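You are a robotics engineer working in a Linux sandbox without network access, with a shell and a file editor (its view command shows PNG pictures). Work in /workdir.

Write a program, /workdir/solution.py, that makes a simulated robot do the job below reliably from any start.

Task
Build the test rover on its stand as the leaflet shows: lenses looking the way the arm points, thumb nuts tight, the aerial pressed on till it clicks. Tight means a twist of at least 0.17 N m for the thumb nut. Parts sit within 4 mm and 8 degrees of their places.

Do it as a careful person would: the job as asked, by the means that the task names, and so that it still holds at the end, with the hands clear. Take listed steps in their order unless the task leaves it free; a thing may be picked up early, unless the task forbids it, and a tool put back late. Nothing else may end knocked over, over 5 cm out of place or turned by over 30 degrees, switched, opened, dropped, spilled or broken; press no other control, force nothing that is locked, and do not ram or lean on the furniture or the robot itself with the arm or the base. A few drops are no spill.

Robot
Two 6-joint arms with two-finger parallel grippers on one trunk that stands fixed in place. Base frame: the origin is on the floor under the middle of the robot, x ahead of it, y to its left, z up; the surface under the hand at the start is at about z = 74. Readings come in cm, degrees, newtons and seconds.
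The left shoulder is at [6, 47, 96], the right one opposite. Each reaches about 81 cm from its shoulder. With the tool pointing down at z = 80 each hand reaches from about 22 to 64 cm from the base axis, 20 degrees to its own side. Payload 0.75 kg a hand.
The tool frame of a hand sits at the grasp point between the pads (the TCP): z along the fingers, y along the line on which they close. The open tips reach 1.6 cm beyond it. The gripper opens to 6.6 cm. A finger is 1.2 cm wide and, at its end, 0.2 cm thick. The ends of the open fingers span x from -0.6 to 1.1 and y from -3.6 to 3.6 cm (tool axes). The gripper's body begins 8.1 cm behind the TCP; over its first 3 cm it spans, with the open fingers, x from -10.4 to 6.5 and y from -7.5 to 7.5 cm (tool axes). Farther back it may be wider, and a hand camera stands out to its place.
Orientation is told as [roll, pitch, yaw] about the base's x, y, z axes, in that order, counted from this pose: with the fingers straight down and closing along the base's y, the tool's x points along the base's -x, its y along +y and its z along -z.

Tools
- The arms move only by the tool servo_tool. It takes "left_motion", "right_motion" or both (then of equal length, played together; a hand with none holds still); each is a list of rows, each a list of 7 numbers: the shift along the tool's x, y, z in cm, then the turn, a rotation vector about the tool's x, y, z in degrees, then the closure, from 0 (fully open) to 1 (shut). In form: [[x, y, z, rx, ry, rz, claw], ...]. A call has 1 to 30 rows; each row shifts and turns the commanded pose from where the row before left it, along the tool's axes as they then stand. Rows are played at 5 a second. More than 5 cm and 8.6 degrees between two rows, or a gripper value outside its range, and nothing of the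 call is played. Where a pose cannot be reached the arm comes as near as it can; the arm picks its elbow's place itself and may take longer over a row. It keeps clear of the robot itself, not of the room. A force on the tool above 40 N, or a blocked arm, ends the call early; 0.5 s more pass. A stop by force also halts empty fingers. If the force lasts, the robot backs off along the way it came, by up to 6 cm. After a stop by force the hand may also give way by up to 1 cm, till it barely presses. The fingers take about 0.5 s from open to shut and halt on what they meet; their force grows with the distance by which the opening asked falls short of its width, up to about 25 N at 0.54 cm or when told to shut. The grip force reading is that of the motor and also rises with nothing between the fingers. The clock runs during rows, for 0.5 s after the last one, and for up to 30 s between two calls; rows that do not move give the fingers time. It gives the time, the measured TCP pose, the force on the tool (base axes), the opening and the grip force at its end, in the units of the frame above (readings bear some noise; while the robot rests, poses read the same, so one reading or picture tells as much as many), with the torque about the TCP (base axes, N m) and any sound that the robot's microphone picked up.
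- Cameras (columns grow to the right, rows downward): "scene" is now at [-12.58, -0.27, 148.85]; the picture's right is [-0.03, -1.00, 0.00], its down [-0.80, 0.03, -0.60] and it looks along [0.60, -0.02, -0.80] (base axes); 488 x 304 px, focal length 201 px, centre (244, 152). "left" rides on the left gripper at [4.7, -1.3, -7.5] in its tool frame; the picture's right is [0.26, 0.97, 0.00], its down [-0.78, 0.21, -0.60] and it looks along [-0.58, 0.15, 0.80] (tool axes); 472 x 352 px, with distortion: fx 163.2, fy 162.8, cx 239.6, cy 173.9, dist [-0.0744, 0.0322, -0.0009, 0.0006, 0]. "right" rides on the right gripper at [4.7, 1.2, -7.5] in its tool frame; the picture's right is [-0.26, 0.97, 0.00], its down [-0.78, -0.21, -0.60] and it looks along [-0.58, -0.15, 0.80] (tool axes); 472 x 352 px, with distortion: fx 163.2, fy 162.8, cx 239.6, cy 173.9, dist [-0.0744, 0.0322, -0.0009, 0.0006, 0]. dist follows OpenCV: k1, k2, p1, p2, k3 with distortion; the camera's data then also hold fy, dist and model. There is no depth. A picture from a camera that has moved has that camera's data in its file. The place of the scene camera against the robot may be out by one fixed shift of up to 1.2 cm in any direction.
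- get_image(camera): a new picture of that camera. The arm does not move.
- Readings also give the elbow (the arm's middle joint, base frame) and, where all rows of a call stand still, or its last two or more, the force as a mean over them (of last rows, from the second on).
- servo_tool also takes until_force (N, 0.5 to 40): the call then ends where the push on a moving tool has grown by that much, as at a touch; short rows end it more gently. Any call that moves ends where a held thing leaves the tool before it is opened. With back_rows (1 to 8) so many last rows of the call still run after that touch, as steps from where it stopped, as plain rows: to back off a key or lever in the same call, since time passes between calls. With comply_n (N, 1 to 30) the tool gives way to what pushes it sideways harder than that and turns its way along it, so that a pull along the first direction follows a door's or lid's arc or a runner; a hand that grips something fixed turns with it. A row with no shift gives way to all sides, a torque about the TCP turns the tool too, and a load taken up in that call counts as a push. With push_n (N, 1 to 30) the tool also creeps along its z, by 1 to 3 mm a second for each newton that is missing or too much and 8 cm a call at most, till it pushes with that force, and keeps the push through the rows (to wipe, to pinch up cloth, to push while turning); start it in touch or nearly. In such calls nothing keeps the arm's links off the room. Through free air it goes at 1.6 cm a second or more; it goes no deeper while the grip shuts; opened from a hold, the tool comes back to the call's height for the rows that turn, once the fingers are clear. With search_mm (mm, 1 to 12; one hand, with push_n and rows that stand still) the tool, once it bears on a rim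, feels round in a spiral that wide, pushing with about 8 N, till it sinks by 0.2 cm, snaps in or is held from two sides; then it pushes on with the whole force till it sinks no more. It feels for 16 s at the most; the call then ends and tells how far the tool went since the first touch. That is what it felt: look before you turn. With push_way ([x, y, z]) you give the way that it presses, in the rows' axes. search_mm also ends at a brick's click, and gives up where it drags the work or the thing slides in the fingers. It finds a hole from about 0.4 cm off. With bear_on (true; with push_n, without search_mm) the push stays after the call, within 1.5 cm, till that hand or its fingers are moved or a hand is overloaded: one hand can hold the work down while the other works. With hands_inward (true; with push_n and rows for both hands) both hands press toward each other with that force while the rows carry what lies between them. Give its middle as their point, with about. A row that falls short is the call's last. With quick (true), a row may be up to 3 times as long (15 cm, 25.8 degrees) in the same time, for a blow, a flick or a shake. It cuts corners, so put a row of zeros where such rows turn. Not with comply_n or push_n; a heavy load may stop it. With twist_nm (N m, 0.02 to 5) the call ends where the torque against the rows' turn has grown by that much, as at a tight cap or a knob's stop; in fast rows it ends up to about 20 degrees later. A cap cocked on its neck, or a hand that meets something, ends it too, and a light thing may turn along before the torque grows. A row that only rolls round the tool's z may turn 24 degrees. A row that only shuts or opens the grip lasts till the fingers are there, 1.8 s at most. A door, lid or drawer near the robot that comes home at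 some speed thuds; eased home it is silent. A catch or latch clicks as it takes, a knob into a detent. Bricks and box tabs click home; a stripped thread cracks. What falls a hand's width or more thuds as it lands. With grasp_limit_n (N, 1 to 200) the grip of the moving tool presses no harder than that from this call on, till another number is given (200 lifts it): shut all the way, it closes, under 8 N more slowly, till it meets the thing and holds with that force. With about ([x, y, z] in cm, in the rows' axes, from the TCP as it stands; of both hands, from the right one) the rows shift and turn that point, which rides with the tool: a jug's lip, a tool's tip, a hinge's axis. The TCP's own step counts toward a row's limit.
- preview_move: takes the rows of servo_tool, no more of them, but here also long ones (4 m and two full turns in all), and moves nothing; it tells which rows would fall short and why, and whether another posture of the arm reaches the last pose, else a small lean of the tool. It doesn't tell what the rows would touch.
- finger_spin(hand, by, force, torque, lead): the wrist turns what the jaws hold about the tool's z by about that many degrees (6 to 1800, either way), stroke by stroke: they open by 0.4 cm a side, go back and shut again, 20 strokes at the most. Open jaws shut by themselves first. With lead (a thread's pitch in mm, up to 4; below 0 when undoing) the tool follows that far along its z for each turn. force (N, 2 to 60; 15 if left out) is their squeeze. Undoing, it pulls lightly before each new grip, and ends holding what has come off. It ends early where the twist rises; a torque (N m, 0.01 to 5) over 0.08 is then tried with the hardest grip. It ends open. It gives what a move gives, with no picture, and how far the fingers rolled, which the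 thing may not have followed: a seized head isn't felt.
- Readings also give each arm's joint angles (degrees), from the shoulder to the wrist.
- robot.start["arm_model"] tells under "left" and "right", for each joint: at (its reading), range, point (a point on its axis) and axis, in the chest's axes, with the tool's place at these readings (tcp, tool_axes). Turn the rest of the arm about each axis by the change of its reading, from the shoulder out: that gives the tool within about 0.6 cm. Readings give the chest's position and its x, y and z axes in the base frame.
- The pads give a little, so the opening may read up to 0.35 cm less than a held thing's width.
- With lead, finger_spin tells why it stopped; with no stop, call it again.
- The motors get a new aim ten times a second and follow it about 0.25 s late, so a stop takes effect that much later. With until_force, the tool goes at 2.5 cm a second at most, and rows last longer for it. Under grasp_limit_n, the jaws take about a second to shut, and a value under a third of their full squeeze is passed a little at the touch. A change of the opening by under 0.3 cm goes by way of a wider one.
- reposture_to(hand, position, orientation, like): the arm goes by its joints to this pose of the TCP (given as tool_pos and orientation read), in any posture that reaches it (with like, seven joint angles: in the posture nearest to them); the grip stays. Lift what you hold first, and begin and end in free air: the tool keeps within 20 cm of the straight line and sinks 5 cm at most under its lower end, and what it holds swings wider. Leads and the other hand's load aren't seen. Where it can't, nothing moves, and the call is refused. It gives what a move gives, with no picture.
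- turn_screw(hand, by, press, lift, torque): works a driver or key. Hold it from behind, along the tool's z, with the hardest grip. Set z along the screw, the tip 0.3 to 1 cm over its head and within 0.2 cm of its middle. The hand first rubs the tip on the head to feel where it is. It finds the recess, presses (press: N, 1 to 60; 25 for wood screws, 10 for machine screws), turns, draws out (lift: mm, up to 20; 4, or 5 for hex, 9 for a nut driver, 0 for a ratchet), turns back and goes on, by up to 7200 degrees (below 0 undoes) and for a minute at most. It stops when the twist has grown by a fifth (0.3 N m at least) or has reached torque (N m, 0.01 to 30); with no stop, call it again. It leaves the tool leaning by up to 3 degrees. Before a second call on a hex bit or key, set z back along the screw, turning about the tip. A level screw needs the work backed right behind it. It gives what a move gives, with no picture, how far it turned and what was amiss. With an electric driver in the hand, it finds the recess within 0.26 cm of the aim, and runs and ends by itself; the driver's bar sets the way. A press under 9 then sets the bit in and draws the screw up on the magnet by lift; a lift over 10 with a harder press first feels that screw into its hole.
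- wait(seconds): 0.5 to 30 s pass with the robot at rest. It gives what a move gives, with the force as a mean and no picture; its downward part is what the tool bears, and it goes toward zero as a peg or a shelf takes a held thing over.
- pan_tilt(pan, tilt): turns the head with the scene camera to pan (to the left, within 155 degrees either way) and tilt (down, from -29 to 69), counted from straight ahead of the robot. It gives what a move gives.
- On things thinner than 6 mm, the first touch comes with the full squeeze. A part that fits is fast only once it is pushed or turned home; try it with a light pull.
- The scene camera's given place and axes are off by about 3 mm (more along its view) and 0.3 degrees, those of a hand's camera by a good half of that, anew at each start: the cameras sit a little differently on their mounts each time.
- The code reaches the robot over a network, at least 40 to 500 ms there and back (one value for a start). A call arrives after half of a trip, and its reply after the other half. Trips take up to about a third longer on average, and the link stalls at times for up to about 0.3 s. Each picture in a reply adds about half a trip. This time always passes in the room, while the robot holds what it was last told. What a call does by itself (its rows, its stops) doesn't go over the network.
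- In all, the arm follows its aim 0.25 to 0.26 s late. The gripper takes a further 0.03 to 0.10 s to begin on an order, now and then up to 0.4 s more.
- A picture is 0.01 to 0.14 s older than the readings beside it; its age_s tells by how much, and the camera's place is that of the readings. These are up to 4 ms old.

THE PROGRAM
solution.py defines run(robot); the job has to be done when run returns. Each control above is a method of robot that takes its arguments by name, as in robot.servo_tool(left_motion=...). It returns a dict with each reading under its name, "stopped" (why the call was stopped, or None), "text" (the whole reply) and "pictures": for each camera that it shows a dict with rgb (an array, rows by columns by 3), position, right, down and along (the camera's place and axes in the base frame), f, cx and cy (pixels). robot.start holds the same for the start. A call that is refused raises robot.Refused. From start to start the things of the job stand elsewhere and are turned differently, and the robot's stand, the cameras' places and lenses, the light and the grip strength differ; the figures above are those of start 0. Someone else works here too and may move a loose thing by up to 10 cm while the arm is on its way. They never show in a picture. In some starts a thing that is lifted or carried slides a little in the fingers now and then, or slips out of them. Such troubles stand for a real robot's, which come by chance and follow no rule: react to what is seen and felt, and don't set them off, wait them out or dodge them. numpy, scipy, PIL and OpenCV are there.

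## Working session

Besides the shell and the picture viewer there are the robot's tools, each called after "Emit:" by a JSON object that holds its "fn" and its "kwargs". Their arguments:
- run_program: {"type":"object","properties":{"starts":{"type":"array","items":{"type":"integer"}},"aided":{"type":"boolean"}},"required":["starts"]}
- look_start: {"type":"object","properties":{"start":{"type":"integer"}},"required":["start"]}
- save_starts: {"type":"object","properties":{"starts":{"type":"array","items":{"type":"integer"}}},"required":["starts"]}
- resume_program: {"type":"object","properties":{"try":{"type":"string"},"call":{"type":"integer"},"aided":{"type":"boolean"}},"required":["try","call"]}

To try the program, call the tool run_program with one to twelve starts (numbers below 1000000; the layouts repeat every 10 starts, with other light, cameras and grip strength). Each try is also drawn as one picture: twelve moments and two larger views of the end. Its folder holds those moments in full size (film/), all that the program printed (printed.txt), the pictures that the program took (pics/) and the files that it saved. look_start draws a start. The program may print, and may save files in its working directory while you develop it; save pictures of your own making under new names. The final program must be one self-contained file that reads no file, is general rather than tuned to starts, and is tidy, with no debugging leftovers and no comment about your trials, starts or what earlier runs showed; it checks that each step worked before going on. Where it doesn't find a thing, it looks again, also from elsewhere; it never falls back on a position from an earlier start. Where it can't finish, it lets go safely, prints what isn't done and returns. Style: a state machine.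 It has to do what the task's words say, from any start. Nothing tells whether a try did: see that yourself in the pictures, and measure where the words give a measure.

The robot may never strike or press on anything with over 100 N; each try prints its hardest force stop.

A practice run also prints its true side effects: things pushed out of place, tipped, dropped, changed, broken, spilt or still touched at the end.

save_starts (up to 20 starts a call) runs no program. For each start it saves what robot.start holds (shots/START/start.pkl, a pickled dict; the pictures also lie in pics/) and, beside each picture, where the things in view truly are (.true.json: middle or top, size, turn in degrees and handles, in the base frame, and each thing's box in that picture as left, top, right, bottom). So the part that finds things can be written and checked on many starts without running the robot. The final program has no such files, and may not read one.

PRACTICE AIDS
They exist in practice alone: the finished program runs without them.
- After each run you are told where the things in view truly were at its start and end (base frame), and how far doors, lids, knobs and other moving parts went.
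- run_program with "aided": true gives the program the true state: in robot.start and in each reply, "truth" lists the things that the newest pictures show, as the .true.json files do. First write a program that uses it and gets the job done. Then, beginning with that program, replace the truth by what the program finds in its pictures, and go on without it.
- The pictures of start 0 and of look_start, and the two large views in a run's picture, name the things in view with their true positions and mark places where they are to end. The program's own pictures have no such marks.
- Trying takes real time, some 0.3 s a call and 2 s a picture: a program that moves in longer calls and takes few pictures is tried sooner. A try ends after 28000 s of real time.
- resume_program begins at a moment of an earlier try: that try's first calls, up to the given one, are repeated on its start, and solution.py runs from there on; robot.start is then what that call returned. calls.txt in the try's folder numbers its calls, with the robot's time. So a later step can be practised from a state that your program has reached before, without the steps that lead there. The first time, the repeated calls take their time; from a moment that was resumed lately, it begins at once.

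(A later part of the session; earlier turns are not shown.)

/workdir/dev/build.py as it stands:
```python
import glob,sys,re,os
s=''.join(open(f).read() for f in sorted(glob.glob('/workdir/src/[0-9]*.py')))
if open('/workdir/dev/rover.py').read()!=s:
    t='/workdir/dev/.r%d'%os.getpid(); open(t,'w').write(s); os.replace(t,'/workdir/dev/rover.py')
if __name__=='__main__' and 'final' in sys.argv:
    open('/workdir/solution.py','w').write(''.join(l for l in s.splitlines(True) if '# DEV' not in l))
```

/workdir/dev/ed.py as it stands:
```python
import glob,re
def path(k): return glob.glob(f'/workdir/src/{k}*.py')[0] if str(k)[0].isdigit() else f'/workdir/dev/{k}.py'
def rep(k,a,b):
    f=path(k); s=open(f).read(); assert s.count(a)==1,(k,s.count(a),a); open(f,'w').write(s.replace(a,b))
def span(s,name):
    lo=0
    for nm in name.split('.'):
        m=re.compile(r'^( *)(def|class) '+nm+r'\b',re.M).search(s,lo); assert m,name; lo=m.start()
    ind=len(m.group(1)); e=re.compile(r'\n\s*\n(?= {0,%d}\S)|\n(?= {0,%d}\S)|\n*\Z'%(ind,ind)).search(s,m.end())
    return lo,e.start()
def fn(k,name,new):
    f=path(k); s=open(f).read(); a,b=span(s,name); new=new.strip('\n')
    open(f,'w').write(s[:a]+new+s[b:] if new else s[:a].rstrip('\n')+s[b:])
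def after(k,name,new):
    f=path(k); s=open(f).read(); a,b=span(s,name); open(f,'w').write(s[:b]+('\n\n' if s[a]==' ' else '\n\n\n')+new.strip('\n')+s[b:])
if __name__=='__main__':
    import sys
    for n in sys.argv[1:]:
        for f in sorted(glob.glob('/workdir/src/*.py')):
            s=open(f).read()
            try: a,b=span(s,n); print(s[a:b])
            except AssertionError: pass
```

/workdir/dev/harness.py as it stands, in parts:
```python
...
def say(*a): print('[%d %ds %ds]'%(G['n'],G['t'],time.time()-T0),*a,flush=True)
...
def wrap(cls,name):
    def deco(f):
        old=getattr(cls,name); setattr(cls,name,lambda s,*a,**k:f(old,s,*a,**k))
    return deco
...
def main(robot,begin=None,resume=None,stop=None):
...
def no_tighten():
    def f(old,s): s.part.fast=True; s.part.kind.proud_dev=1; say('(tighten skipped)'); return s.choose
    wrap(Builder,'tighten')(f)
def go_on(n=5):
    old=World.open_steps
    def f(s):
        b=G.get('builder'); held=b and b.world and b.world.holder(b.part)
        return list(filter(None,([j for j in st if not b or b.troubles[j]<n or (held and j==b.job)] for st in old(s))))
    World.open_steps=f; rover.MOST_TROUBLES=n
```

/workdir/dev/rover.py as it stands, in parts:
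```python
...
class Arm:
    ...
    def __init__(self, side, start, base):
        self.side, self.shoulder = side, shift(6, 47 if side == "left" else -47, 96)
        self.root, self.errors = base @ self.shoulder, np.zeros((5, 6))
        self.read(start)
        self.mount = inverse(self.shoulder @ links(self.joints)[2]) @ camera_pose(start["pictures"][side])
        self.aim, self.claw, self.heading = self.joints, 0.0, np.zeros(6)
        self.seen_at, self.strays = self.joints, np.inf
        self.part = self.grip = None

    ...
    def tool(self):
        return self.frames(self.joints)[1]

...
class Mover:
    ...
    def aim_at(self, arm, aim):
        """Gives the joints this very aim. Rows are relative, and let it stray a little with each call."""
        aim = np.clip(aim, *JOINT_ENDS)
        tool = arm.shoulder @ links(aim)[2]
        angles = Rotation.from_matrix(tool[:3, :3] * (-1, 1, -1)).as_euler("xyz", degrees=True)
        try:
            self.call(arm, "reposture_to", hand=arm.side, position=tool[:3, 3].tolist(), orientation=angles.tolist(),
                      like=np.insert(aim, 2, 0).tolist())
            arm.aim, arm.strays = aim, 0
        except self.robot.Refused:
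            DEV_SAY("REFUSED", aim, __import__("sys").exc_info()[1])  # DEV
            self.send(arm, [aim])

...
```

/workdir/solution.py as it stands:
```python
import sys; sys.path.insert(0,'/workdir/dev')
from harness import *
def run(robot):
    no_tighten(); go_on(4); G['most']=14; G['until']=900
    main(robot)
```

```bash
cd /workdir/dev; cat > /tmp/e.py <<'E'
from ed import *
rep('75','like=np.insert(aim, 2, 0).tolist())','like=np.insert(aim * arm.mirror, 2, 0).tolist())')
rep('50','''        self.root, self.errors = base''','''        self.mirror = (-1, 1, 1, -1, 1, -1) if side == "left" else 1
        self.root, self.errors = base''')
E
./py /tmp/e.py; ./py build.py; ./l2 033s106 20 48 "PLAN|CHOOSE"; ./l2 033s106 300 561 "PLAN|CHOOSE|travel|TEXT|approach"
```

```text
20 look 9 right .77 c.2 .24
21 travel right [-8 41 46 20 105 8] dq [-.29 -.95 1.72 .19 -.45 -.38]
22 look 10 right .79 c.3 .57
23 travel right [10 34 58 16 107 5] dq [.24 -.24 .43 .25 .12 .37]
24 look 11 right .66 c.4 .32
25 travel right [6 16 87 3 101 1] dq [.09 -.3 .67 .1 -.18 -.17]
26 look 12 right .74 c.3 .21
26 admit chassis [-16.5 35.1 3.2] .88 up 1.00
26 admit deck [4.4 -33.9 1.2] .95 up 1.00
26 admit solar wing [-8.7 -24.6 1.7] .77 up 1.00
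26 admit solar wing [-8.7 -38.9 1.6] .72 up 1.00
26 admit wheel leg [7.2 39.9 5.3] .86 up 1.00
26 admit wheel leg [-1.9 38.7 5.1] .82 up 1.00
26 admit wheel leg [1.1 48.7 4.2] .84 up 1.00
26 admit wheel leg [-3.3 14.4 2.7] .89 up -.08
26 admit wheel leg [7.2 24. 5.3] .65 up 1.00
26 admit wheel leg [7.2 32. 5.3] .71 up 1.00
26 admit battery [.5 -18.8 1.4] .84 up 1.00
26 admit computer [-20.3 -48.2 .7] .94 up .97
26 admit coring arm [-21.6 -31.3 .9] .94 up -.00
26 admit dish [-11.3 -14.4 2.3] .93 up 1.00
26 admit mast [-17. 16. 5.8] .78 up 1.00
26 admit red aerial [-17. -8. 4.] .97 up 1.00
26 admit camera head [-14.1 10.4 1.7] .84 up 1.00
26 admit thumb nut [10.3 .6 .9] .95 up 1.00
26 admit thumb nut [9.2 9.5 .9] .94 up 1.00
26 INSPECT camera head aside (-.44, -.48)
27 travel right [0 -25 100 0 100 1] dq [.15 -.28 -.09 -.06 -.02 .03]
28 travel left [-50 32 70 -3 81 -66] dq [-.16 -.13 .17 -.06 -.31 -.13]
29 look 13 left .86 c.1 .19
30 travel left [-24 48 56 -39 99 -15] dq [.12 -.59 .67 -.16 -.25 .19]
31 look 14 left .89 c.3 .10
31 admit camera head [-14.1 10.5 1.6] .91 up 1.00
31 PICK camera head aside (-.44, -.48)
32 travel left [-51 42 67 0 78 9] dq [-.02 -.01 .3 -.11 -.15 -.25]
33 look 15 left .84 c.3 .16 .95/104 m[-2. -1.3 -.4 -.03 -.11 .05] 
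35 approach l err [-.1 -.1 -.2 .01 .07 .04]
36 look 16 left .83 c.0 .03 .94/101 m[.3 -.2 .4 0. .03 -.02] 
39 approach l err [-.2 -.3 -.1 .02 -.01 .08]
41 TEXT ['heard: thud, thud']
42 look 17 left .85 c.0 .04 .93/70 m[1.5 1.1 .5 .01 .09 -.02] 
42 SET_DOWN camera head aside (-.44, -.48)
43 travel left [-36 36 85 0 65 9] dq [-.04 .14 -.11 -.1 .21 -.23]
44 look 18 left .86 c.1 .08 .92/70 m[-.5 .9 -.2 .05 .03 -0.] 
46 look 19 left .86 c.1 .03 .92/70 m[-.1 .1 -.1 -.02 .01 -.01] 
301 look 92 right .80 c.0 .01 .91/61 m[.2 -.1 .1 .01 .01 -.03] 
304 look 93 left .88 c.2 .13 .85/102 m[-.3 -0. -.2 -0. -.03 .05] 
312 sink r to 0,0 : -10,-5,305 4,8,277 1,-2,232 3,2,205 0,-8,162 3,-5,152 -2,-6,126 lag .20/0.33 [-.3 -.5 0.]
313 look 94 right .83 c.0 .03 .86/56 m[.3 .2 .3 -.01 .03 -.05] 
318 sink r to 0,0 : 0,-2,80 0,-3,30 3,0,-1 -2,1,-9 0,5,-13 lag .83/0.48 [.2 -.4 .3]
319 look 95 right .86 c.0 .04 .85/62 m[-.1 -1.3 -.8 .09 0. -.01] 
319 CHECK wheel leg (7.8, -5.53)
323 look 96 right .84 c.1 .04 .91/103 m[-.1 .4 .8 0. -.02 -.03] 
323 SEATED? wheel leg [-0. -1.2 .3 .01 .04 -.1]
323 INSPECT wheel leg (0, 5.53)
326 look 97 left .83 c.6 .04
328 look 98 left .84 c.1 .07
330 look 99 left .86 c.2 .16
330 admit wheel leg [-3.4 14.3 2.8] .85 up -.06
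330 route 18.9 (0.5s) [('left', 2.7, 'AIR', 'tilt 34'), ('right', 2.15, 'SEAT', 'tilt 52')]
330 PICK wheel leg (0, 5.53)
334 look 100 left .84 c.4 .07 .82/149 m[2.3 .4 -.1 -.01 0. -.07] 
337 look 101 left .84 c.3 .10 .81/163 m[.6 0. .3 -0. .01 .05] 
343 look 102 left .84 c.1 .08 .82/71 m[6.8 -1.2 -.2 .06 .27 -.2] 
343 route 13.8 (0.4s) [('left', 2.73, 'AIR', 'tilt 34'), ('right', 2.15, 'SEAT', 'tilt 52')]
343 HAND_OVER wheel leg (0, 5.53)
345 look 103 left .83 c.5 .10 .87/83 m[.5 .1 -.6 -.03 -.07 -.06] 
348 look 104 right .85 c.1 .06 .90/96 m[-.5 -.2 1. -.04 -.05 .09] 
351 look 105 right .85 c.1 .01 .90/102 m[-.2 -.2 0. -.01 .01 0.] 
359 look 106 right .82 c.1 .06 .80/99 m[.2 -.3 -.2 .01 -.04 .05] 
359 route 2.8 (0.0s) [('right', 2.06, 'SEAT', 'tilt 52')]
359 FIT wheel leg (0, 5.53)
361 look 107 right .77 c.0 .00 .77/132 m[-.8 -.3 -.2 -.03 -.06 .02] 
363 look 108 right .74 c.2 .14 .75/123 m[.4 -1.1 -.1 .1 .03 -.05] 
367 look 109 left .81 c.4 .07 .65/112 m[-.2 .5 .4 -.07 .05 .06] 
367 in_hand False [0. 0. 0. 0. 0. 0.] [.72 .51 .56 .4 .45]
373 sink r to 0,0 : -12,10,298 2,-9,254 8,-10,201 -7,2,176 -6,2,131 lag .00/0.30 [-.3 -.1 .2]
377 sink r to 0,0 : -7,4,100 -3,6,95 7,10,91 12,12,85 lag .74/0.45 [0. -1.1 .5]
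378 wiggle () F[-1 -2 6] seat[.1 -.8 .4 .16 .08 .38]
379 look 110 right .68 c.1 .03 .60/33 m[.1 -.1 -.1 -.03 -0. .04] 
379 in_hand True [1.2 -14.6 -.9 .05 .13 -.62] [.58 .7 .66 .25 .55]
380 look 111 right .79 c.1 .02 .76/28 m[1.3 -1.5 1.3 .29 .1 .13] 
380 TROUBLE it has turned in the fingers in ['fit', 'lower', 'push_home', 'watch']
380 RECOVER wheel leg (0, 5.53)
382 look 112 right .66 c.1 .01 .66/121 m[2. -2. -0. .2 .12 .01] 
382 in_hand False [0. 0. 0. 0. 0. 0.] [.69 .72 .32 .41 .28]
382 route 27.2 (0.4s) [('right', 2.06, 'AIR', 'tilt 30'), ('left', 2.7, 'AIR', 'tilt 90'), ('right', 2.15, 'SEAT', 'tilt 45')]
382 HAND_OVER wheel leg (0, 5.53)
384 look 113 right .81 c.5 .15 .66/145 m[-2.9 .3 -.3 -.08 .14 -.31] 
384 in_hand False [0. 0. 0. 0. 0. 0.] [.68 .36 .34 .4 .61]
387 look 114 left .96 c.3 .11 .97/8 m[-.4 -.1 .1 .05 .05 .02] 
390 look 115 left .95 c.8 .21 .86/8 m[-.6 -.2 .2 .02 .09 .01] 
398 look 116 left .97 c.2 .01 .86/17 m[-2.1 2.1 1.1 .16 .09 .18] 
398 route 12.8 (0.4s) [('left', 2.73, 'AIR', 'tilt 87'), ('right', 2.15, 'SEAT', 'tilt 45')]
398 HAND_OVER wheel leg (0, 5.53)
400 look 117 left .96 c.1 .06 .84/17 m[-0. -.3 .3 -0. -.06 -.02] 
402 look 118 right .83 c.3 .06 .82/46 m[-0. -.1 -.2 -.25 .07 -.01] 
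405 look 119 right .84 c.1 .02 .87/33 m[0. -.7 .1 -.07 -.01 -0.] 
412 RECOVER wheel leg (0, 5.53)
413 look 120 right .83 c.1 .06 .73/25 m[.2 -1.9 .6 -.17 -.12 .08] 
413 in_hand False [0. 0. 0. 0. 0. 0.] [.66 .73 .66 .58 .69]
413 route 2.8 (0.0s) [('right', 2.08, 'SEAT', 'tilt 45')]
413 FIT wheel leg (0, 5.53)
415 look 121 right .79 c.2 .13 .81/35 m[1.7 -.8 -3.2 -.03 .24 -.01] 
417 look 122 right .79 c.2 .05 .82/36 m[-.3 .1 -.2 .03 -.02 0.] 
419 RECOVER wheel leg (0, 5.53)
421 look 123 right .82 c.0 .05 .82/37 m[-.5 -.1 -.4 -.01 -.06 -.03] 
421 route 1.3 (0.0s) [('right', 2.08, 'SEAT', 'tilt 44')]
421 FIT wheel leg (0, 5.53)
425 look 124 right .80 c.0 .02 .79/33 m[-1. -.1 -.4 0. -.04 -.04] 
427 look 125 right .79 c.1 .03 .81/34 m[-1.1 -.2 .1 -.02 -.08 .06] 
430 look 126 left .81 c1.0 .20 .60/103 m[.6 -0. .7 .09 .11 .05] 
430 in_hand False [0. 0. 0. 0. 0. 0.] [.6 .41 .47 .46 .35]
437 sink r to 0,0 : -1,-4,361 0,-11,311 -8,-13,248 -4,-2,200 21,10,193 20,10,193 lag .49/0.44 [.3 -.8 .1]
442 sink r to 0,0 : -3,2,239 1,1,219 -5,-1,153 -7,-10,120 lag .00/0.44 [-.5 .2 -0.]
447 sink r to 0,0 : -6,-11,102 -5,-7,80 2,1,56 6,3,42 11,7,32 lag .77/0.59 [-.1 -.7 .5]
448 wiggle () F[2 2 7] seat[.2 -.9 .3 .12 .18 -.12]
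449 look 127 right .77 c.2 .17 .84/29 m[-.1 3.2 .6 -.32 -.1 -0.] 
449 CHECK wheel leg (0, 5.53)
453 look 128 right .86 c.3 .12 .87/98 m[.3 -1.1 -1.5 -.03 -.17 .05] 
453 SEATED? wheel leg [.4 1. -.6 -.02 .07 .03]
453 route 4.8 (0.1s) [('left', 2.15, 'SEAT', 'tilt 7')]
453 PICK wheel leg (0, -5.53)
457 look 129 left .74 c.6 .22 .94/93 m[.1 -.2 -.2 -.02 -.05 -0.] 
460 look 130 left .75 c.3 .06 .92/107 m[.1 -.2 .3 -0. .01 .01] 
466 look 131 left .79 c.1 .04 .93/58 m[2. -.4 -1.8 .05 .17 -.1] 
466 route 6.3 (0.1s) [('left', 2.08, 'SEAT', 'tilt 7')]
466 FIT wheel leg (0, -5.53)
469 look 132 left .79 c.6 .16 .91/70 m[.7 -.6 .1 .28 -.07 0.] 
471 look 133 left .88 c.0 .09 .93/65 m[.1 .2 0. .06 -.05 -.01] 
474 look 134 right .74 c.1 .06 .54/138 m[0. .1 .1 -.1 -.04 -.04] 
474 in_hand False [0. 0. 0. 0. 0. 0.] [.7 .74 .51 .46 .32]
475 REFUSED [-56.27 53.93 35.35 5.02 83.91 135.84] it found no way there; nothing moved
476 REFUSED [-56.26 55.35 36.62 4.72 82.53 135.68] it found no way there; nothing moved
477 REFUSED [-55.96 55.3 37.91 4.8 81.32 135.64] it found no way there; nothing moved
478 sink l to 0,0 : -2,19,243 2,8,181 5,2,125 lag .00/0.30 [-.2 -.1 -.1]
478 REFUSED [-55.98 55.42 39.04 4.88 79.84 135.6] it found no way there; nothing moved
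479 REFUSED [-55.96 55.57 39.41 4.89 79.33 135.58] it found no way there; nothing moved
480 REFUSED [-55.94 55.78 39.64 4.89 78.88 135.55] it found no way there; nothing moved
481 REFUSED [-55.92 56.17 39.69 4.9 78.58 135.53] it found no way there; nothing moved
482 REFUSED [-55.96 56.23 40.02 4.91 78.06 135.46] it found no way there; nothing moved
483 sink l to 0,0 : 7,3,91 9,1,57 10,2,14 9,-3,-8 9,-4,-10 lag .61/0.45 [-.2 -.1 -.1]
484 look 135 left .85 c.1 .07 .85/64 m[.3 -1.9 -.2 .16 .04 .08] 
484 CHECK wheel leg (0, -5.53)
484 REFUSED [-56.09 55.2 39.51 4.79 78.73 135.51] it found no way there; nothing moved
488 look 136 left .89 c.1 .09 .96/93 m[-0. .6 -.2 .05 -.01 .16] 
488 SEATED? wheel leg [.1 -1.3 -.5 .05 -.04 .22]
488 route 1.4 (0.1s) [('left', 2.15, 'SEAT', 'tilt 37')]
488 PICK wheel leg (-7.8, 5.53)
491 look 137 left .74 c.4 .31 .91/118 m[-.2 -.2 -.1 .01 -.04 -0.] 
494 look 138 left .78 c.2 .05 .90/118 m[.4 -.3 .1 -.01 .04 -.01] 
500 look 139 left .84 c.4 .14 .88/69 m[-1.9 -.4 -1.5 .14 -.2 -.06] 
500 route 2.8 (0.0s) [('left', 2.1, 'SEAT', 'tilt 37')]
500 FIT wheel leg (-7.8, 5.53)
502 look 140 left .90 c.2 .16 .94/37 m[.1 .6 1. -.06 .08 -.07] 
504 look 141 left .91 c.1 .08 .95/44 m[.2 .1 0. .03 .08 -.01] 
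506 look 142 right .82 c.2 .21 .57/76 m[1.2 -.2 -.1 -.09 .09 -.02] 
506 in_hand False [0. 0. 0. 0. 0. 0.] [.65 .49 .59 .58 .69]
513 sink l to 0,0 : -1,1,235 4,1,226 9,4,211 16,6,188 17,6,184 22,6,163 lag .37/0.32 [.2 -.5 -.1]
519 sink l to 0,0 : 26,3,143 32,2,122 45,9,91 50,24,44 55,22,24 61,22,2 lag .48/0.47 [-.1 -1.4 -.1]
520 look 143 left .74 c.3 .05 .55/55 m[-.8 2.8 -.8 -.11 -.02 .18] 
520 in_hand True [-1.5 24.5 -1.7 -.21 .1 -.18] [.66 .88 .82 .89 .9]
521 look 144 left .86 c.2 .03 .97/52 m[.1 .1 .3 0. -.12 .21] 
521 TROUBLE it has turned in the fingers in ['fit', 'lower', 'push_home', 'watch']
521 RECOVER wheel leg (-7.8, 5.53)
523 look 145 left .91 c.2 .02 .83/52 m[-1.5 -2. .1 .07 -.08 -.1] 
523 route 8.5 (0.2s) [('left', 2.08, 'REST', 'tilt 63'), ('left', 2.15, 'SEAT', 'tilt 37')]
523 SET_DOWN wheel leg (-7.8, 5.53)
525 look 146 left .80 c.2 .21 .86/70 m[-.1 -6.2 -.5 .58 .12 -.26] 
527 look 147 left .77 c.4 .12 .90/68 m[-.9 -2.6 .3 .15 -.05 .07] 
529 look 148 right .78 c.3 .11 .29/9 m[-.1 -0. 0. 0. .01 .01] 
537 sink l to 0,0 : -3,-4,308 8,5,271 -2,0,232 -4,-4,192 2,-7,182 8,-7,169 14,-6,138 lag .29/0.35 [.2 .1 -.3]
538 look 149 left .83 c.2 .04 .94/54 m[0. -.3 -.3 .02 .02 .06] 
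544 sink l to 0,0 : 25,-4,108 30,-4,77 32,-5,35 29,-5,-1 34,-7,-6 38,-11,-12 lag .79/0.50 [.2 -1.9 -.3]
545 look 150 left .80 c.2 .03 .91/52 m[-1. 0. -1.4 -.07 -0. .08] 
549 look 151 left .87 c.2 .03 .91/106 m[3.4 3.6 -.1 -.31 .23 .19] 
549 route 3.0 (0.0s) [('left', 2.15, 'SEAT', 'tilt 38')]
549 PICK wheel leg (-7.8, 5.53)
551 look 152 left .81 c.2 .09 .95/116 m[.2 1.4 .1 -.03 -0. -.01] 
554 look 153 left .85 c.1 .01 .96/118 m[.2 .3 .1 -.02 .02 -.02] 
560 look 154 left .87 c.1 .05 .92/69 m[-.1 .4 -.2 .15 .02 -0.] 
560 route .7 (0.0s) [('left', 2.1, 'SEAT', 'tilt 38')]
560 FIT wheel leg (-7.8, 5.53)
561 END cpu 135
```

```bash
cd /workdir/dev; cat see.py; ./py see.py 033_start106 109 126 134 142 110 143
```

```text
# see.py run ids... [c=half] [d=0] [S=scale] [n=cols] [N=size] [at=x,y,z] [top=rows]
from dv import *
KINDS={k.name:k for k in vars(rover).copy().values() if isinstance(k,Kind)}
def rundir(r): return r if '/' in r else sorted(glob.glob('/workdir/runs/*start'+r[1:]) if r[0]=='s' else glob.glob('/workdir/runs/'+r+'*'))[-1]
W=World([])
def pic(run,i):
    d=load('%s/p%03d.pkl'%(run,i)); v=View(d['pic'],d['pose']); v.d=d
    if 'past' in d: v.open=np.unpackbits(d['past']).reshape(v.open.shape)
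    v.hide_fingers(d.get('mount',inverse(d['tool'])@d['pose']),d['width'])
    return v,[Part(KINDS[p[0]],p[1]) for p in d['parts']]
if __name__=='__main__':
    o=dict(a.split('=') for a in sys.argv if '=' in a); a=[a for a in sys.argv[1:] if '=' not in a]; run=rundir(a[0]); ims=[]
    for i in a[1:]:
        if ':' in i: r,i=i.split(':'); run=rundir(r)
        v,parts=pic(run,int(i)); f=v.d['focus']; crop=None
        if 'c' in o: crop=(eval(o['at']) if 'at' in o else carry(parts[f].pose,eval(o['lp'])) if 'lp' in o else parts[f].centre,float(o['c']),int(o.get('N',400)))
        S=float(o.get('S',1.5)) if not crop else min(8,crop[2]/(2*crop[1]*v.focal/abs(v.project(np.array(crop[0],float))[1])))
        im=overlay(v,W.fixed+parts,S=S,crop=crop,dots=o.get('d')!='0')
        if not crop: im=im[:int(S*int(o.get('top',260)))].copy()
        ims.append(lab(im,i))
    sheet(ims,min(len(ims),int(o.get('n',4 if 'c' in o else 2))))
```

View /workdir/tmp/a.png

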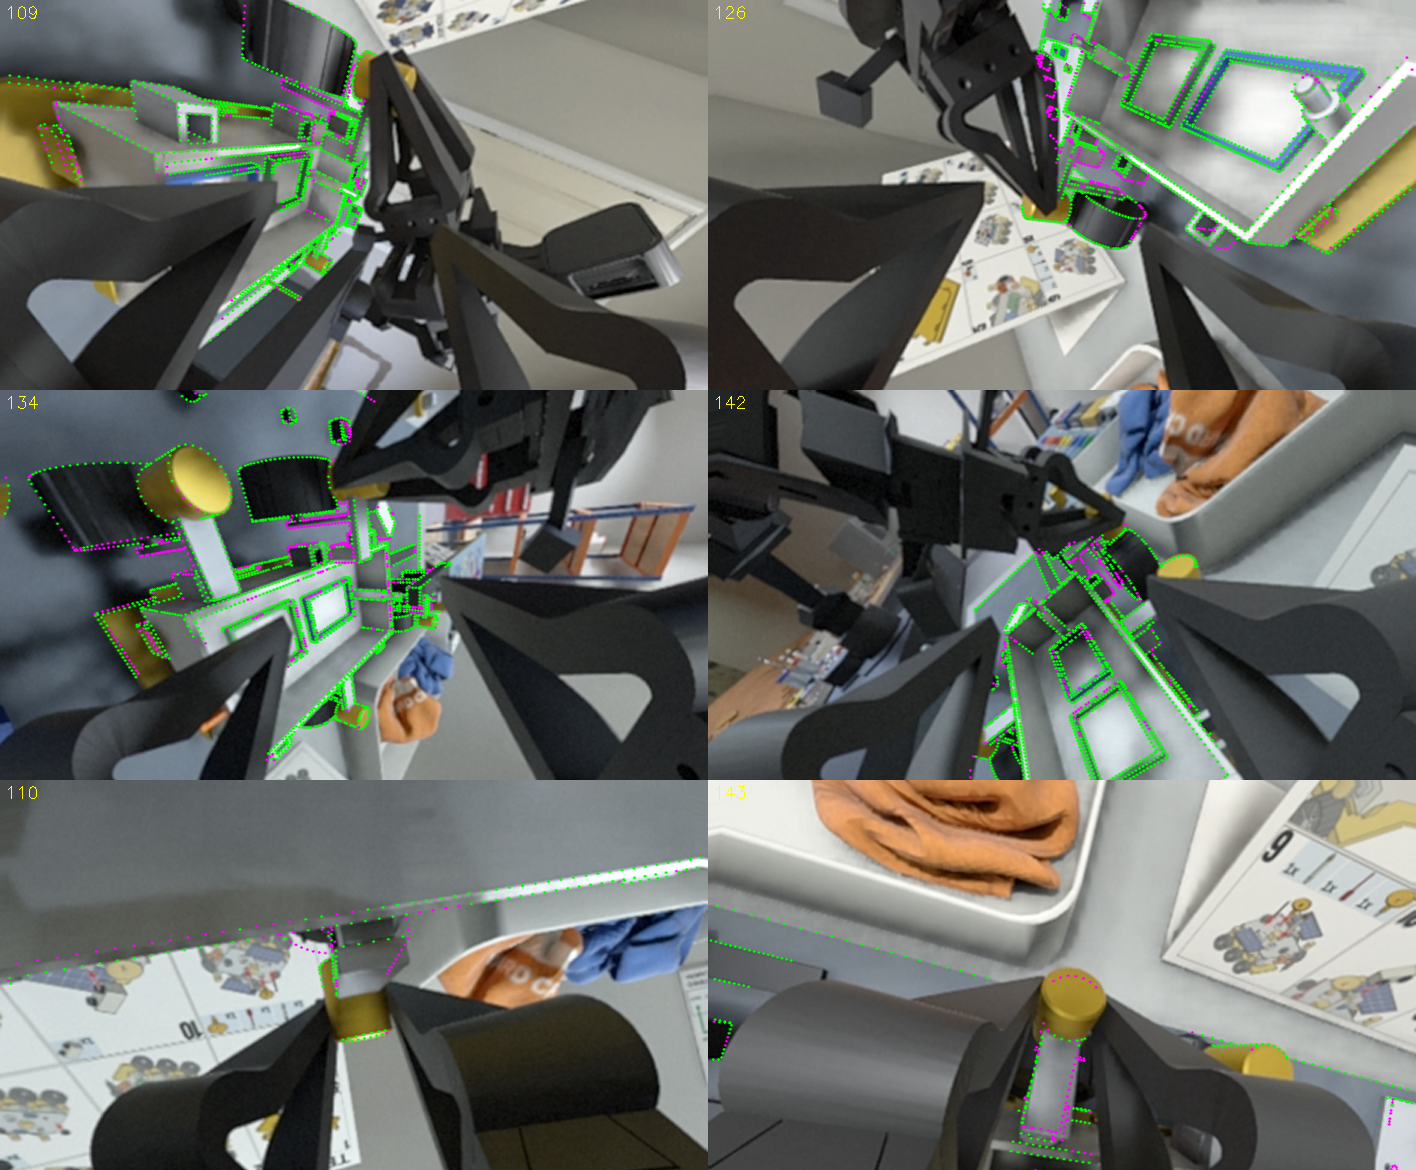

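```bash
cd /workdir/dev; ./l2 033s106 0 19 "PLAN|CHOOSE"; sed -n 1,45p ../runs/033_start106/calls.txt | tr '\n' ';' | sed 's/ s servo_tool//g; s/ s get_image/i/g'; ./py see.py 033_start106 5 6 7 14 019_start16:5 6 7 8 c=12 at=1,48,3 N=350 n=4
```

```text
0 SURVEY None None
1 look 1 left .66 c1.1 1.87
2 look 2 right .83 c1.7 .78
4 travel right [0 -25 100 0 100 53] dq [.49 -.54 .37 -.31 .21 .14]
6 travel left [-48 22 74 -8 85 -43] dq [-.17 .34 -.54 -.01 .12 -.2]
7 look 3 left .74 c.4 .40
8 travel left [-33 34 57 -10 79 -46] dq [.34 -.08 -.13 -.04 -.02 .15]
9 look 4 left .82 c.1 .14
10 travel left [6 21 80 -26 71 -145] dq [.11 -.05 .24 -.21 -.3 .35]
11 look 5 left .76 c.4 .88
12 travel left [-5 8 105 -35 61 -149] dq [.09 -.09 .19 .17 -.17 .1]
13 look 6 left .74 c.2 .11
14 travel left [11 -7 117 -21 74 -141] dq [-.02 -.31 .18 .04 .14 -.01]
15 look 7 left .88 c.2 .10
16 travel left [0 -25 100 0 100 -141] dq [.34 -.5 .36 .04 -.18 .09]
17 travel right [43 13 89 14 76 33] dq [.08 .15 -.6 .02 .22 .25]
18 look 8 right .80 c.2 .11
19 travel right [10 45 53 42 90 17] dq [-.12 -.28 -.02 -.22 .21 .17]
1 0.8i;2 1.1i;3 2.0 s reposture_to;4 5.3;5 6.1 s reposture_to;6 8.0;7 8.1i;8 10.0;9 10.2i;10 14.9;11 15.1i;12 16.9;13 17.0i;14 18.8;15 19.0i;16 21.1;17 23.9;18 24.0i;19 26.4;20 26.5i;21 28.7;22 28.8i;23 30.6;24 30.7i;25 32.5;26 32.6i;27 64.5;28 68.5;29 68.7i;30 71.5;31 71.7i;32 77.2;33 77.3i;34 78.5 s reposture_to;35 79.4 s reposture_to;36 79.5i;37 80.5 s reposture_to;38 81.4 s reposture_to;39 82.2 s reposture_to;40 84.0;41 85.5;42 85.8i;43 89.2;44 89.4i;45 90.8;Traceback (most recent call last):
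  File "/workdir/dev/see.py", line 14, in <module>
    if ':' in i: r,i=i.split(':'); run=rundir(r)
                                       ~~~~~~^^^
  File "/workdir/dev/see.py", line 4, in rundir
    def rundir(r): return r if '/' in r else sorted(glob.glob('/workdir/runs/*start'+r[1:]) if r[0]=='s' else glob.glob('/workdir/runs/'+r+'*'))[-1]
                                             ~~~~~~~~~~~~~~~~~~~~~~~~~~~~~~~~~~~~~~~~~~~~~~~~~~~~~~~~~~~~~~~~~~~~~~~~~~~~~~~~~~~~~~~~~~~~~~~~~~~^^^^
IndexError: list index out of range
```

View /workdir/tmp/a.png

```text
The path /workdir/tmp/a.png does not exist. Please provide a valid path.
```

```bash
cd /workdir/dev; ls -d ../runs/*start6 ../runs/*start16; ./py see.py 033_start106 5 6 7 14 c=12 at=1,48,3 N=350 n=4; ./py -c "
import cv2,numpy as np,glob
a=cv2.imread('/workdir/tmp/a.png'); fs=sorted(glob.glob('/workdir/runs/033_start106/film/*')); print(fs)
ims=[cv2.imread(f) for f in fs[:2]]; print(ims[0].shape)
b=np.hstack([cv2.resize(i,(a.shape[1]//2,int(i.shape[0]*a.shape[1]/2/i.shape[1]))) for i in ims])
cv2.imwrite('/workdir/tmp/a.png',np.vstack([a[:,:b.shape[1]],b]))"
```

```text
../runs/017_start6
../runs/018_start16
['/workdir/runs/033_start106/film/00_0s.png', '/workdir/runs/033_start106/film/01_26s.png', '/workdir/runs/033_start106/film/02_89s.png', '/workdir/runs/033_start106/film/03_114s.png', '/workdir/runs/033_start106/film/04_145s.png', '/workdir/runs/033_start106/film/05_216s.png', '/workdir/runs/033_start106/film/06_271s.png', '/workdir/runs/033_start106/film/07_382s.png', '/workdir/runs/033_start106/film/08_473s.png', '/workdir/runs/033_start106/film/09_592s.png', '/workdir/runs/033_start106/film/10_816s.png', '/workdir/runs/033_start106/film/11_902s.png']
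(400, 640, 3)
```

View /workdir/tmp/a.png

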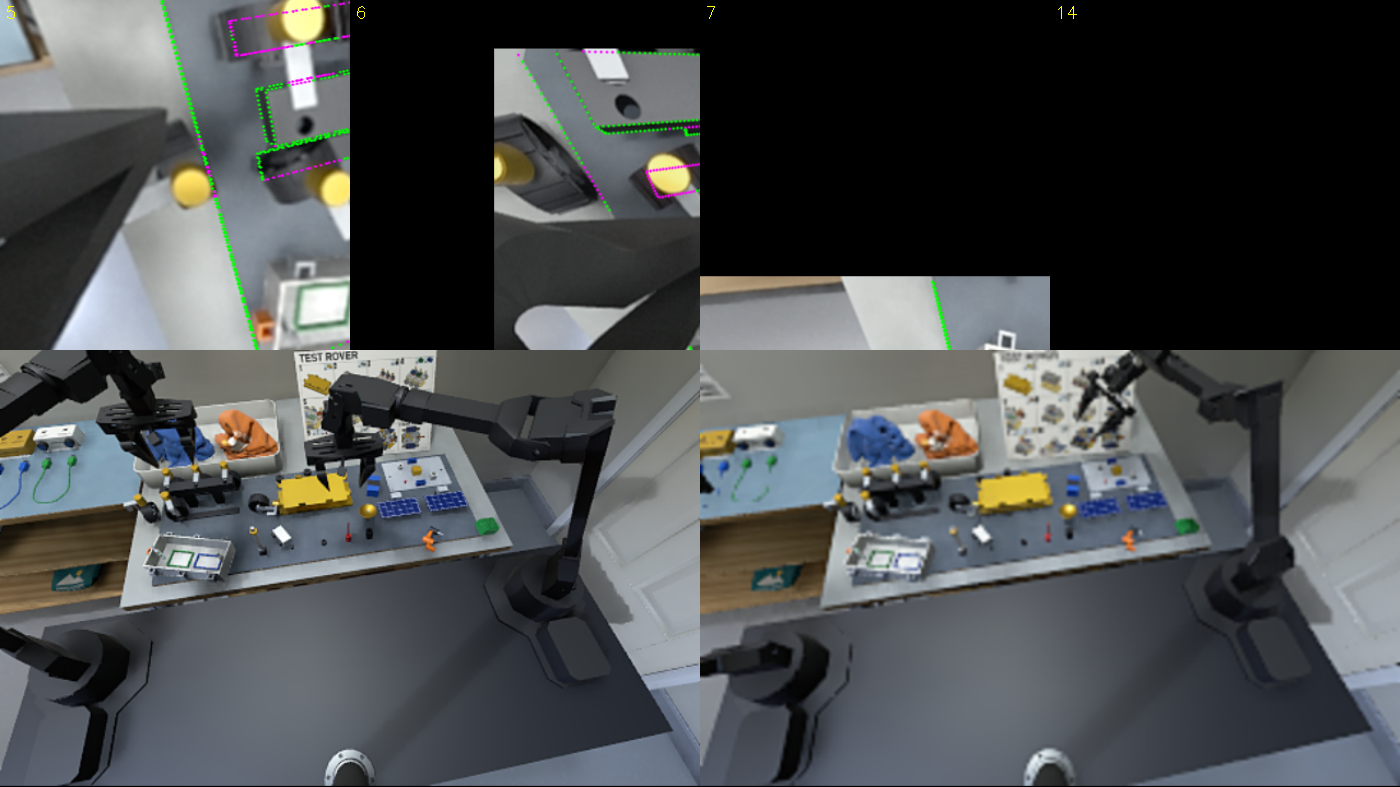

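```bash
cd /workdir/dev; ls ../runs/017_start6/film ../runs/018_start16/film | tr '\n' ' '; grep -l thud ../runs/01[78]*/printed.txt; ./py -c "
import cv2,numpy as np,glob
rows=[]
for r in ('017_start6','018_start16','033_start106'):
    fs=sorted(glob.glob('/workdir/runs/%s/film/*'%r)); fs=(fs[::2]+fs[-1:] if r[1]=='1' else fs)[:7]; fs+=fs[-1:]*(7-len(fs))
    row=[]
    for f in fs:
        i=cv2.resize(cv2.imread(f)[90:230,70:210],(200,200)); cv2.putText(i,f.split('_')[-1][:-4],(3,14),0,.5,(0,255,255)); row.append(i)
    rows.append(np.hstack(row))
cv2.imwrite('/workdir/tmp/a.png',np.vstack(rows))"
```

```text
../runs/017_start6/film: 00_0s.png 01_6s.png 02_6s.png 03_11s.png 04_11s.png 05_17s.png 06_17s.png 07_24s.png 08_24s.png 09_29s.png 10_29s.png 11_32s.png  ../runs/018_start16/film: 00_0s.png 01_0s.png 02_5s.png 03_5s.png 04_11s.png 05_11s.png 06_19s.png 07_19s.png 08_25s.png 09_25s.png 10_26s.png 11_26s.png 
```

View /workdir/tmp/a.png

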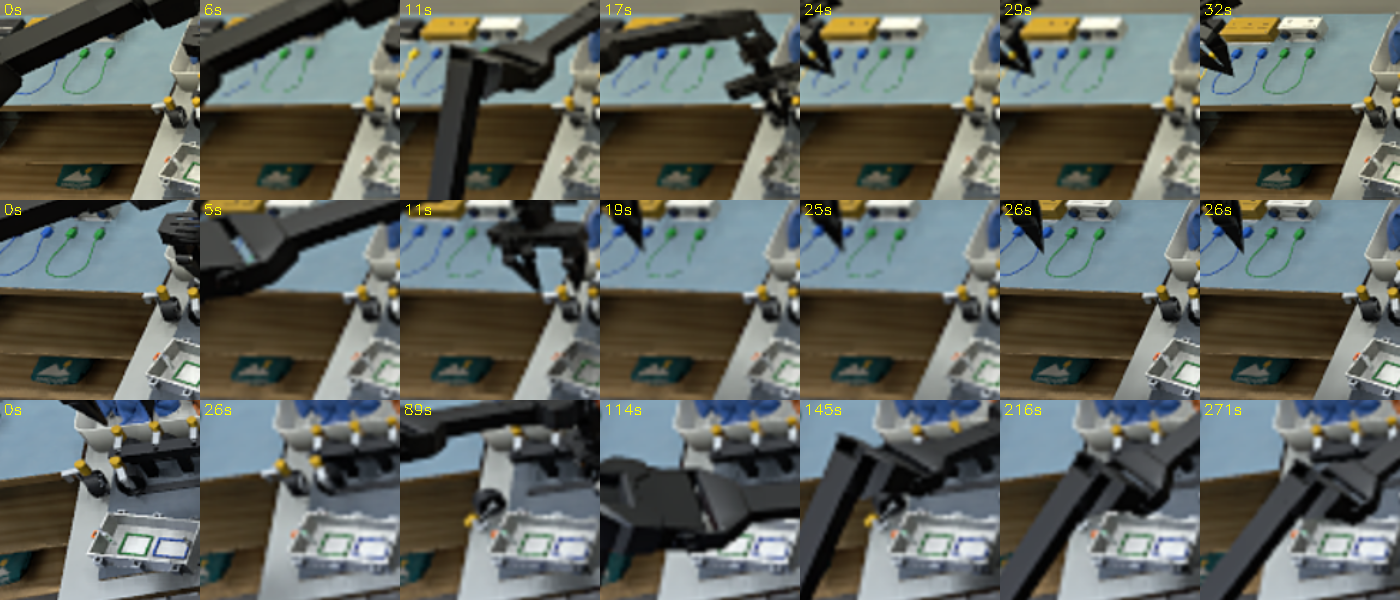

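```bash
cd /workdir; cat > solution.py <<'E'
import numpy as np, time
def run(robot):
    t0=time.time(); last=None
    robot.pan_tilt(pan=15,tilt=45)
    for i in range(12):
        r=robot.wait(seconds=20)
        h=[l for l in r['text'].split('\n') if 'heard' in l]
        t=robot.get_image(camera='scene')['truth']
        now=[(tuple(np.round(x['centre'],1).tolist()),x['yaw'],x['tilt']) for x in t if x['name']=='wheel leg']
        print(int(r['time']),int(time.time()-t0),h,[x for x in now if not last or x not in last]); last=now
    print(' '*3000)
E
```

```text
(no output)
```

Emit:
{"fn": "run_program", "kwargs": {"starts": [106,101,105,16], "aided": true}}

```text
start 106: the program ran to its end; ended at 251 s after 25 calls; force stops 0; side effects: none; picture: runs/034_start106/film.png
truly, at the start (base frame, cm): rover chassis middle [34.5, 33.9, 78.1], turned 73.0 degrees; wheel leg middle [52.1, 47.5, 78.8], turned 10.0 degrees; wheel leg middle [49.1, 37.5, 80.4], turned 109.0 degrees; wheel leg middle [47.5, 13.0, 77.8], turned -99.0 degrees; wheel leg middle [58.2, 38.7, 80.4], turned 90.0 degrees; wheel leg middle [58.2, 30.7, 80.4], turned 90.0 degrees; wheel leg middle [58.2, 22.7, 80.4], turned 90.0 degrees; rover battery middle [51.4, -20.2, 76.5], turned -16.0 degrees; rover computer middle [30.9, -49.4, 76.1], turned -83.0 degrees; rover deck middle [55.5, -35.3, 76.3], turned -90.0 degrees; solar wing middle [42.3, -25.8, 76.7], turned -90.0 degrees; solar wing middle [42.3, -40.3, 76.7], turned -90.0 degrees; camera mast middle [34.0, 14.7, 80.8], turned -90.0 degrees; camera head middle [36.8, 9.1, 76.7], turned 119.0 degrees; dish aerial middle [39.7, -15.9, 77.3], turned 177.0 degrees; coring arm middle [29.5, -32.7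, 75.9], turned 23.0 degrees
truly, at the end (base frame, cm): rover chassis middle [34.5, 33.9, 78.1], turned 73.0 degrees; wheel leg middle [52.1, 47.5, 78.8], turned 10.0 degrees; wheel leg middle [49.1, 37.5, 80.4], turned 109.0 degrees; wheel leg middle [47.5, 13.0, 77.8], turned -99.0 degrees; wheel leg middle [58.2, 38.7, 80.4], turned 90.0 degrees; wheel leg middle [58.2, 30.7, 80.4], turned 90.0 degrees; wheel leg middle [58.2, 22.7, 80.4], turned 90.0 degrees; rover battery middle [51.4, -20.2, 76.5], turned -16.0 degrees; rover computer middle [30.9, -49.4, 76.1], turned -83.0 degrees; rover deck middle [55.5, -35.3, 76.3], turned -90.0 degrees; solar wing middle [42.3, -25.8, 76.7], turned -90.0 degrees; solar wing middle [42.3, -40.3, 76.7], turned -90.0 degrees; camera mast middle [34.0, 14.7, 80.8], turned -90.0 degrees; camera head middle [36.8, 9.1, 76.7], turned 119.0 degrees; dish aerial middle [39.7, -15.9, 77.3], turned 177.0 degrees; coring arm middle [29.5, -32.7, 75.9], turned 23.0 degrees

start 101: the program ran to its end; ended at 259 s after 25 calls; force stops 0; side effects: none; picture: runs/034_start101/film.png
truly, at the start (base frame, cm): rover chassis middle [42.0, 35.0, 78.1], turned -90.0 degrees; wheel leg middle [56.8, 43.7, 80.4], turned -90.0 degrees; wheel leg middle [56.8, 35.7, 80.4], turned -90.0 degrees; wheel leg middle [58.4, 19.6, 79.8], turned -154.0 degrees; wheel leg middle [63.2, 43.7, 80.4], turned 90.0 degrees; wheel leg middle [63.2, 35.7, 80.4], turned 90.0 degrees; wheel leg middle [63.2, 27.7, 80.4], turned 90.0 degrees; rover battery middle [34.1, -34.8, 76.5], turned 20.0 degrees; rover computer middle [38.5, -25.3, 76.5], turned -90.0 degrees; rover deck middle [60.5, -30.3, 76.3], turned -90.0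 degrees; solar wing middle [47.3, -20.8, 76.7], turned -90.0 degrees; solar wing middle [47.3, -35.3, 76.7], turned -90.0 degrees; camera mast middle [39.0, 19.7, 80.8], turned -90.0 degrees; camera head middle [45.6, 17.0, 76.7], turned -88.0 degrees; dish aerial middle [43.7, -1.5, 77.3], turned -88.0 degrees; coring arm middle [32.4, 15.9, 75.0], turned 61.0 degrees
truly, at the end (base frame, cm): rover chassis middle [42.0, 35.0, 78.1], turned -90.0 degrees; wheel leg middle [56.8, 43.7, 80.4], turned -90.0 degrees; wheel leg middle [56.8, 35.7, 80.4], turned -90.0 degrees; wheel leg middle [58.4, 19.6, 79.8], turned -154.0 degrees; wheel leg middle [63.2, 43.7, 80.4], turned 90.0 degrees; wheel leg middle [63.2, 35.7, 80.4], turned 90.0 degrees; wheel leg middle [63.2, 27.7, 80.4], turned 90.0 degrees; rover battery middle [34.1, -34.8, 76.5], turned 20.0 degrees; rover computer middle [38.5, -25.3, 76.5], turned -90.0 degrees; rover deck middle [60.5, -30.3, 76.3], turned -90.0 degrees; solar wing middle [47.3, -20.8, 76.7], turned -90.0 degrees; solar wing middle [47.3, -35.3, 76.7], turned -90.0 degrees; camera mast middle [39.0, 19.7, 80.8], turned -90.0 degrees; camera head middle [45.6, 17.0, 76.7], turned -88.0 degrees; dish aerial middle [43.7, -1.5, 77.3], turned -88.0 degrees; coring arm middle [32.4, 15.9, 75.0], turned 61.0 degrees

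start 105: the program ran to its end; ended at 251 s after 25 calls; force stops 0; side effects: none; picture: runs/034_start105/film.png
truly, at the start (base frame, cm): rover chassis middle [42.0, 15.0, 78.1], turned -90.0 degrees; wheel leg middle [56.8, 23.7, 80.4], turned -90.0 degrees; wheel leg middle [53.8, 12.6, 80.4], turned 133.0 degrees; wheel leg middle [45.2, -7.2, 79.8], turned -92.0 degrees; wheel leg middle [49.4, 31.5, 78.8], turned 97.0 degrees; wheel leg middle [65.0, 24.2, 80.4], turned -5.0 degrees; wheel leg middle [63.2, 7.7, 80.4], turned 90.0 degrees; rover battery middle [34.8, -60.1, 76.5], turned -112.0 degrees; rover computer middle [56.4, -33.4, 76.5], turned 115.0 degrees; rover deck middle [60.5, -50.3, 76.3], turned -90.0 degrees; solar wing middle [47.3, -40.8, 76.7], turned -90.0 degrees; solar wing middle [46.9, -56.0, 76.7], turned 84.0 degrees; camera mast middle [39.0, -0.3, 80.8], turned -90.0 degrees; camera head middle [36.4, -10.5, 76.7], turned -143.0 degrees; dish aerial middle [44.7, -23.2, 77.3], turned 87.0 degrees; coring arm middle [38.7, -34.9, 75.9], turned -107.0 degrees
truly, at the end (base frame, cm): rover chassis middle [42.0, 15.0, 78.1], turned -90.0 degrees; wheel leg middle [56.8, 23.7, 80.4], turned -90.0 degrees; wheel leg middle [53.8, 12.6, 80.4], turned 133.0 degrees; wheel leg middle [45.2, -7.2, 79.8], turned -92.0 degrees; wheel leg middle [49.4, 31.5, 78.8], turned 97.0 degrees; wheel leg middle [65.0, 24.2, 80.4], turned -5.0 degrees; wheel leg middle [63.2, 7.7, 80.4], turned 90.0 degrees; rover battery middle [34.8, -60.1, 76.5], turned -112.0 degrees; rover computer middle [56.4, -33.4, 76.5], turned 115.0 degrees; rover deck middle [60.5, -50.3, 76.3], turned -90.0 degrees; solar wing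 middle [47.3, -40.8, 76.7], turned -90.0 degrees; solar wing middle [46.9, -56.0, 76.7], turned 84.0 degrees; camera mast middle [39.0, -0.3, 80.8], turned -90.0 degrees; camera head middle [36.4, -10.5, 76.7], turned -143.0 degrees; dish aerial middle [44.7, -23.2, 77.3], turned 87.0 degrees; coring arm middle [38.7, -34.9, 75.9], turned -107.0 degrees

start 16: the program ran to its end; ended at 249 s after 25 calls; force stops 0; side effects: none; picture: runs/034_start16/film.png
truly, at the start (base frame, cm): rover chassis middle [34.5, 33.9, 78.1], turned 73.0 degrees; wheel leg middle [52.1, 47.6, 78.8], turned 10.0 degrees; wheel leg middle [49.1, 37.5, 80.4], turned 109.0 degrees; wheel leg middle [47.5, 13.0, 77.8], turned -99.0 degrees; wheel leg middle [58.2, 38.7, 80.4], turned 90.0 degrees; wheel leg middle [58.2, 30.7, 80.4], turned 90.0 degrees; wheel leg middle [58.2, 22.7, 80.4], turned 90.0 degrees; rover battery middle [51.4, -20.2, 76.5], turned -16.0 degrees; rover computer middle [30.9, -49.4, 76.1], turned -83.0 degrees; rover deck middle [55.5, -35.3, 76.3], turned -90.0 degrees; solar wing middle [42.3, -25.8, 76.7], turned -90.0 degrees; solar wing middle [42.3, -40.3, 76.7], turned -90.0 degrees; camera mast middle [34.0, 14.7, 80.8], turned -90.0 degrees; camera head middle [36.8, 9.2, 76.7], turned 119.0 degrees; dish aerial middle [39.7, -15.9, 77.3], turned 177.0 degrees; coring arm middle [29.5, -32.7, 75.9], turned 23.0 degrees
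truly, at the end (base frame, cm): rover chassis middle [34.5, 33.9, 78.1], turned 73.0 degrees; wheel leg middle [52.1, 47.6, 78.8], turned 10.0 degrees; wheel leg middle [49.1, 37.5, 80.4], turned 109.0 degrees; wheel leg middle [47.5, 13.0, 77.8], turned -99.0 degrees; wheel leg middle [58.2, 38.7, 80.4], turned 90.0 degrees; wheel leg middle [58.2, 30.7, 80.4], turned 90.0 degrees; wheel leg middle [58.2, 22.7, 80.4], turned 90.0 degrees; rover battery middle [51.4, -20.2, 76.5], turned -16.0 degrees; rover computer middle [30.9, -49.4, 76.1], turned -83.0 degrees; rover deck middle [55.5, -35.3, 76.3], turned -90.0 degrees; solar wing middle [42.3, -25.8, 76.7], turned -90.0 degrees; solar wing middle [42.3, -40.3, 76.7], turned -90.0 degrees; camera mast middle [34.0, 14.7, 80.8], turned -90.0 degrees; camera head middle [36.8, 9.2, 76.7], turned 119.0 degrees; dish aerial middle [39.7, -15.9, 77.3], turned 177.0 degrees; coring arm middle [29.5, -32.7, 75.9], turned 23.0 degrees
```

```bash
cd /workdir; for f in runs/034*/printed.txt; do echo $f; grep -v "^ *$" $f | cut -c1-250; done
```

```text
runs/034_start101/printed.txt
22 9 [] [((56.8, 43.7, 80.4), -90.0, 0), ((56.8, 35.7, 80.4), -90.0, 0), ((58.4, 19.6, 79.8), -154.0, 0), ((63.2, 43.7, 80.4), 90.0, 0), ((63.2, 35.7, 80.4), 90.0, 0), ((63.2, 27.7, 80.4), 90.0, 0)]
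43 18 [] []
65 27 [] []
86 36 [] []
108 45 [] []
129 53 [] []
150 62 [] []
172 71 [] []
193 80 [] []
215 89 [] []
236 98 [] []
257 107 [] []
runs/034_start105/printed.txt
22 9 [] [((56.8, 23.7, 80.4), -90.0, 0), ((53.8, 12.6, 80.4), 133.0, 0), ((45.2, -7.2, 79.8), -92.0, 0), ((49.4, 31.5, 78.8), 97.0, 0), ((65.0, 24.2, 80.4), -5.0, 0), ((63.2, 7.7, 80.4), 90.0, 0)]
42 18 [] []
63 27 [] []
84 35 [] []
105 44 [] []
126 52 [] []
146 60 [] []
167 68 [] []
188 77 [] []
209 86 [] []
230 95 [] []
250 104 [] []
runs/034_start106/printed.txt
22 9 [] [((52.1, 47.5, 78.8), 10.0, 0), ((49.1, 37.5, 80.4), 109.0, 0), ((47.5, 13.0, 77.8), -99.0, 96), ((58.2, 38.7, 80.4), 90.0, 0), ((58.2, 30.7, 80.4), 90.0, 0), ((58.2, 22.7, 80.4), 90.0, 0)]
42 18 [] []
63 27 [] []
84 35 [] []
105 44 [] []
126 52 [] []
147 61 [] []
167 70 [] []
188 79 [] []
209 88 [] []
230 96 [] []
250 105 [] []
runs/034_start16/printed.txt
21 9 [] [((52.1, 47.6, 78.8), 10.0, 0), ((49.1, 37.5, 80.4), 109.0, 0), ((47.5, 13.0, 77.8), -99.0, 96), ((58.2, 38.7, 80.4), 90.0, 0), ((58.2, 30.7, 80.4), 90.0, 0), ((58.2, 22.7, 80.4), 90.0, 0)]
42 18 [] []
63 27 [] []
83 36 [] []
104 44 [] []
125 52 [] []
145 60 [] []
166 68 [] []
187 77 [] []
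207 86 [] []
228 95 [] []
249 103 [] []
```

```bash
cd /workdir; cat > solution.py <<'E'
import sys; sys.path.insert(0,'/workdir/dev')
from harness import *
def run(robot):
    last=[None]
    @wrap(Mover,'call')
    def _(old,s,*a,**k):
        old(s,*a,**k)
        t=robot.get_image(camera='scene')['truth']
        now=[(x['name'][-5:],tuple(np.round(x['centre'],1).tolist()),x['yaw'],x['tilt']) for x in t]
        new=[x for x in now if last[0] and x not in last[0]]; last[0]=now+(last[0] or [])
        if new: say('CHANGE',a[0].tool[:3,3].round(),new)
    no_tighten(); go_on(4); G['most']=14; G['until']=130
    robot.pan_tilt(pan=15,tilt=45)
    main(robot)
E
```

```text
(no output)
```

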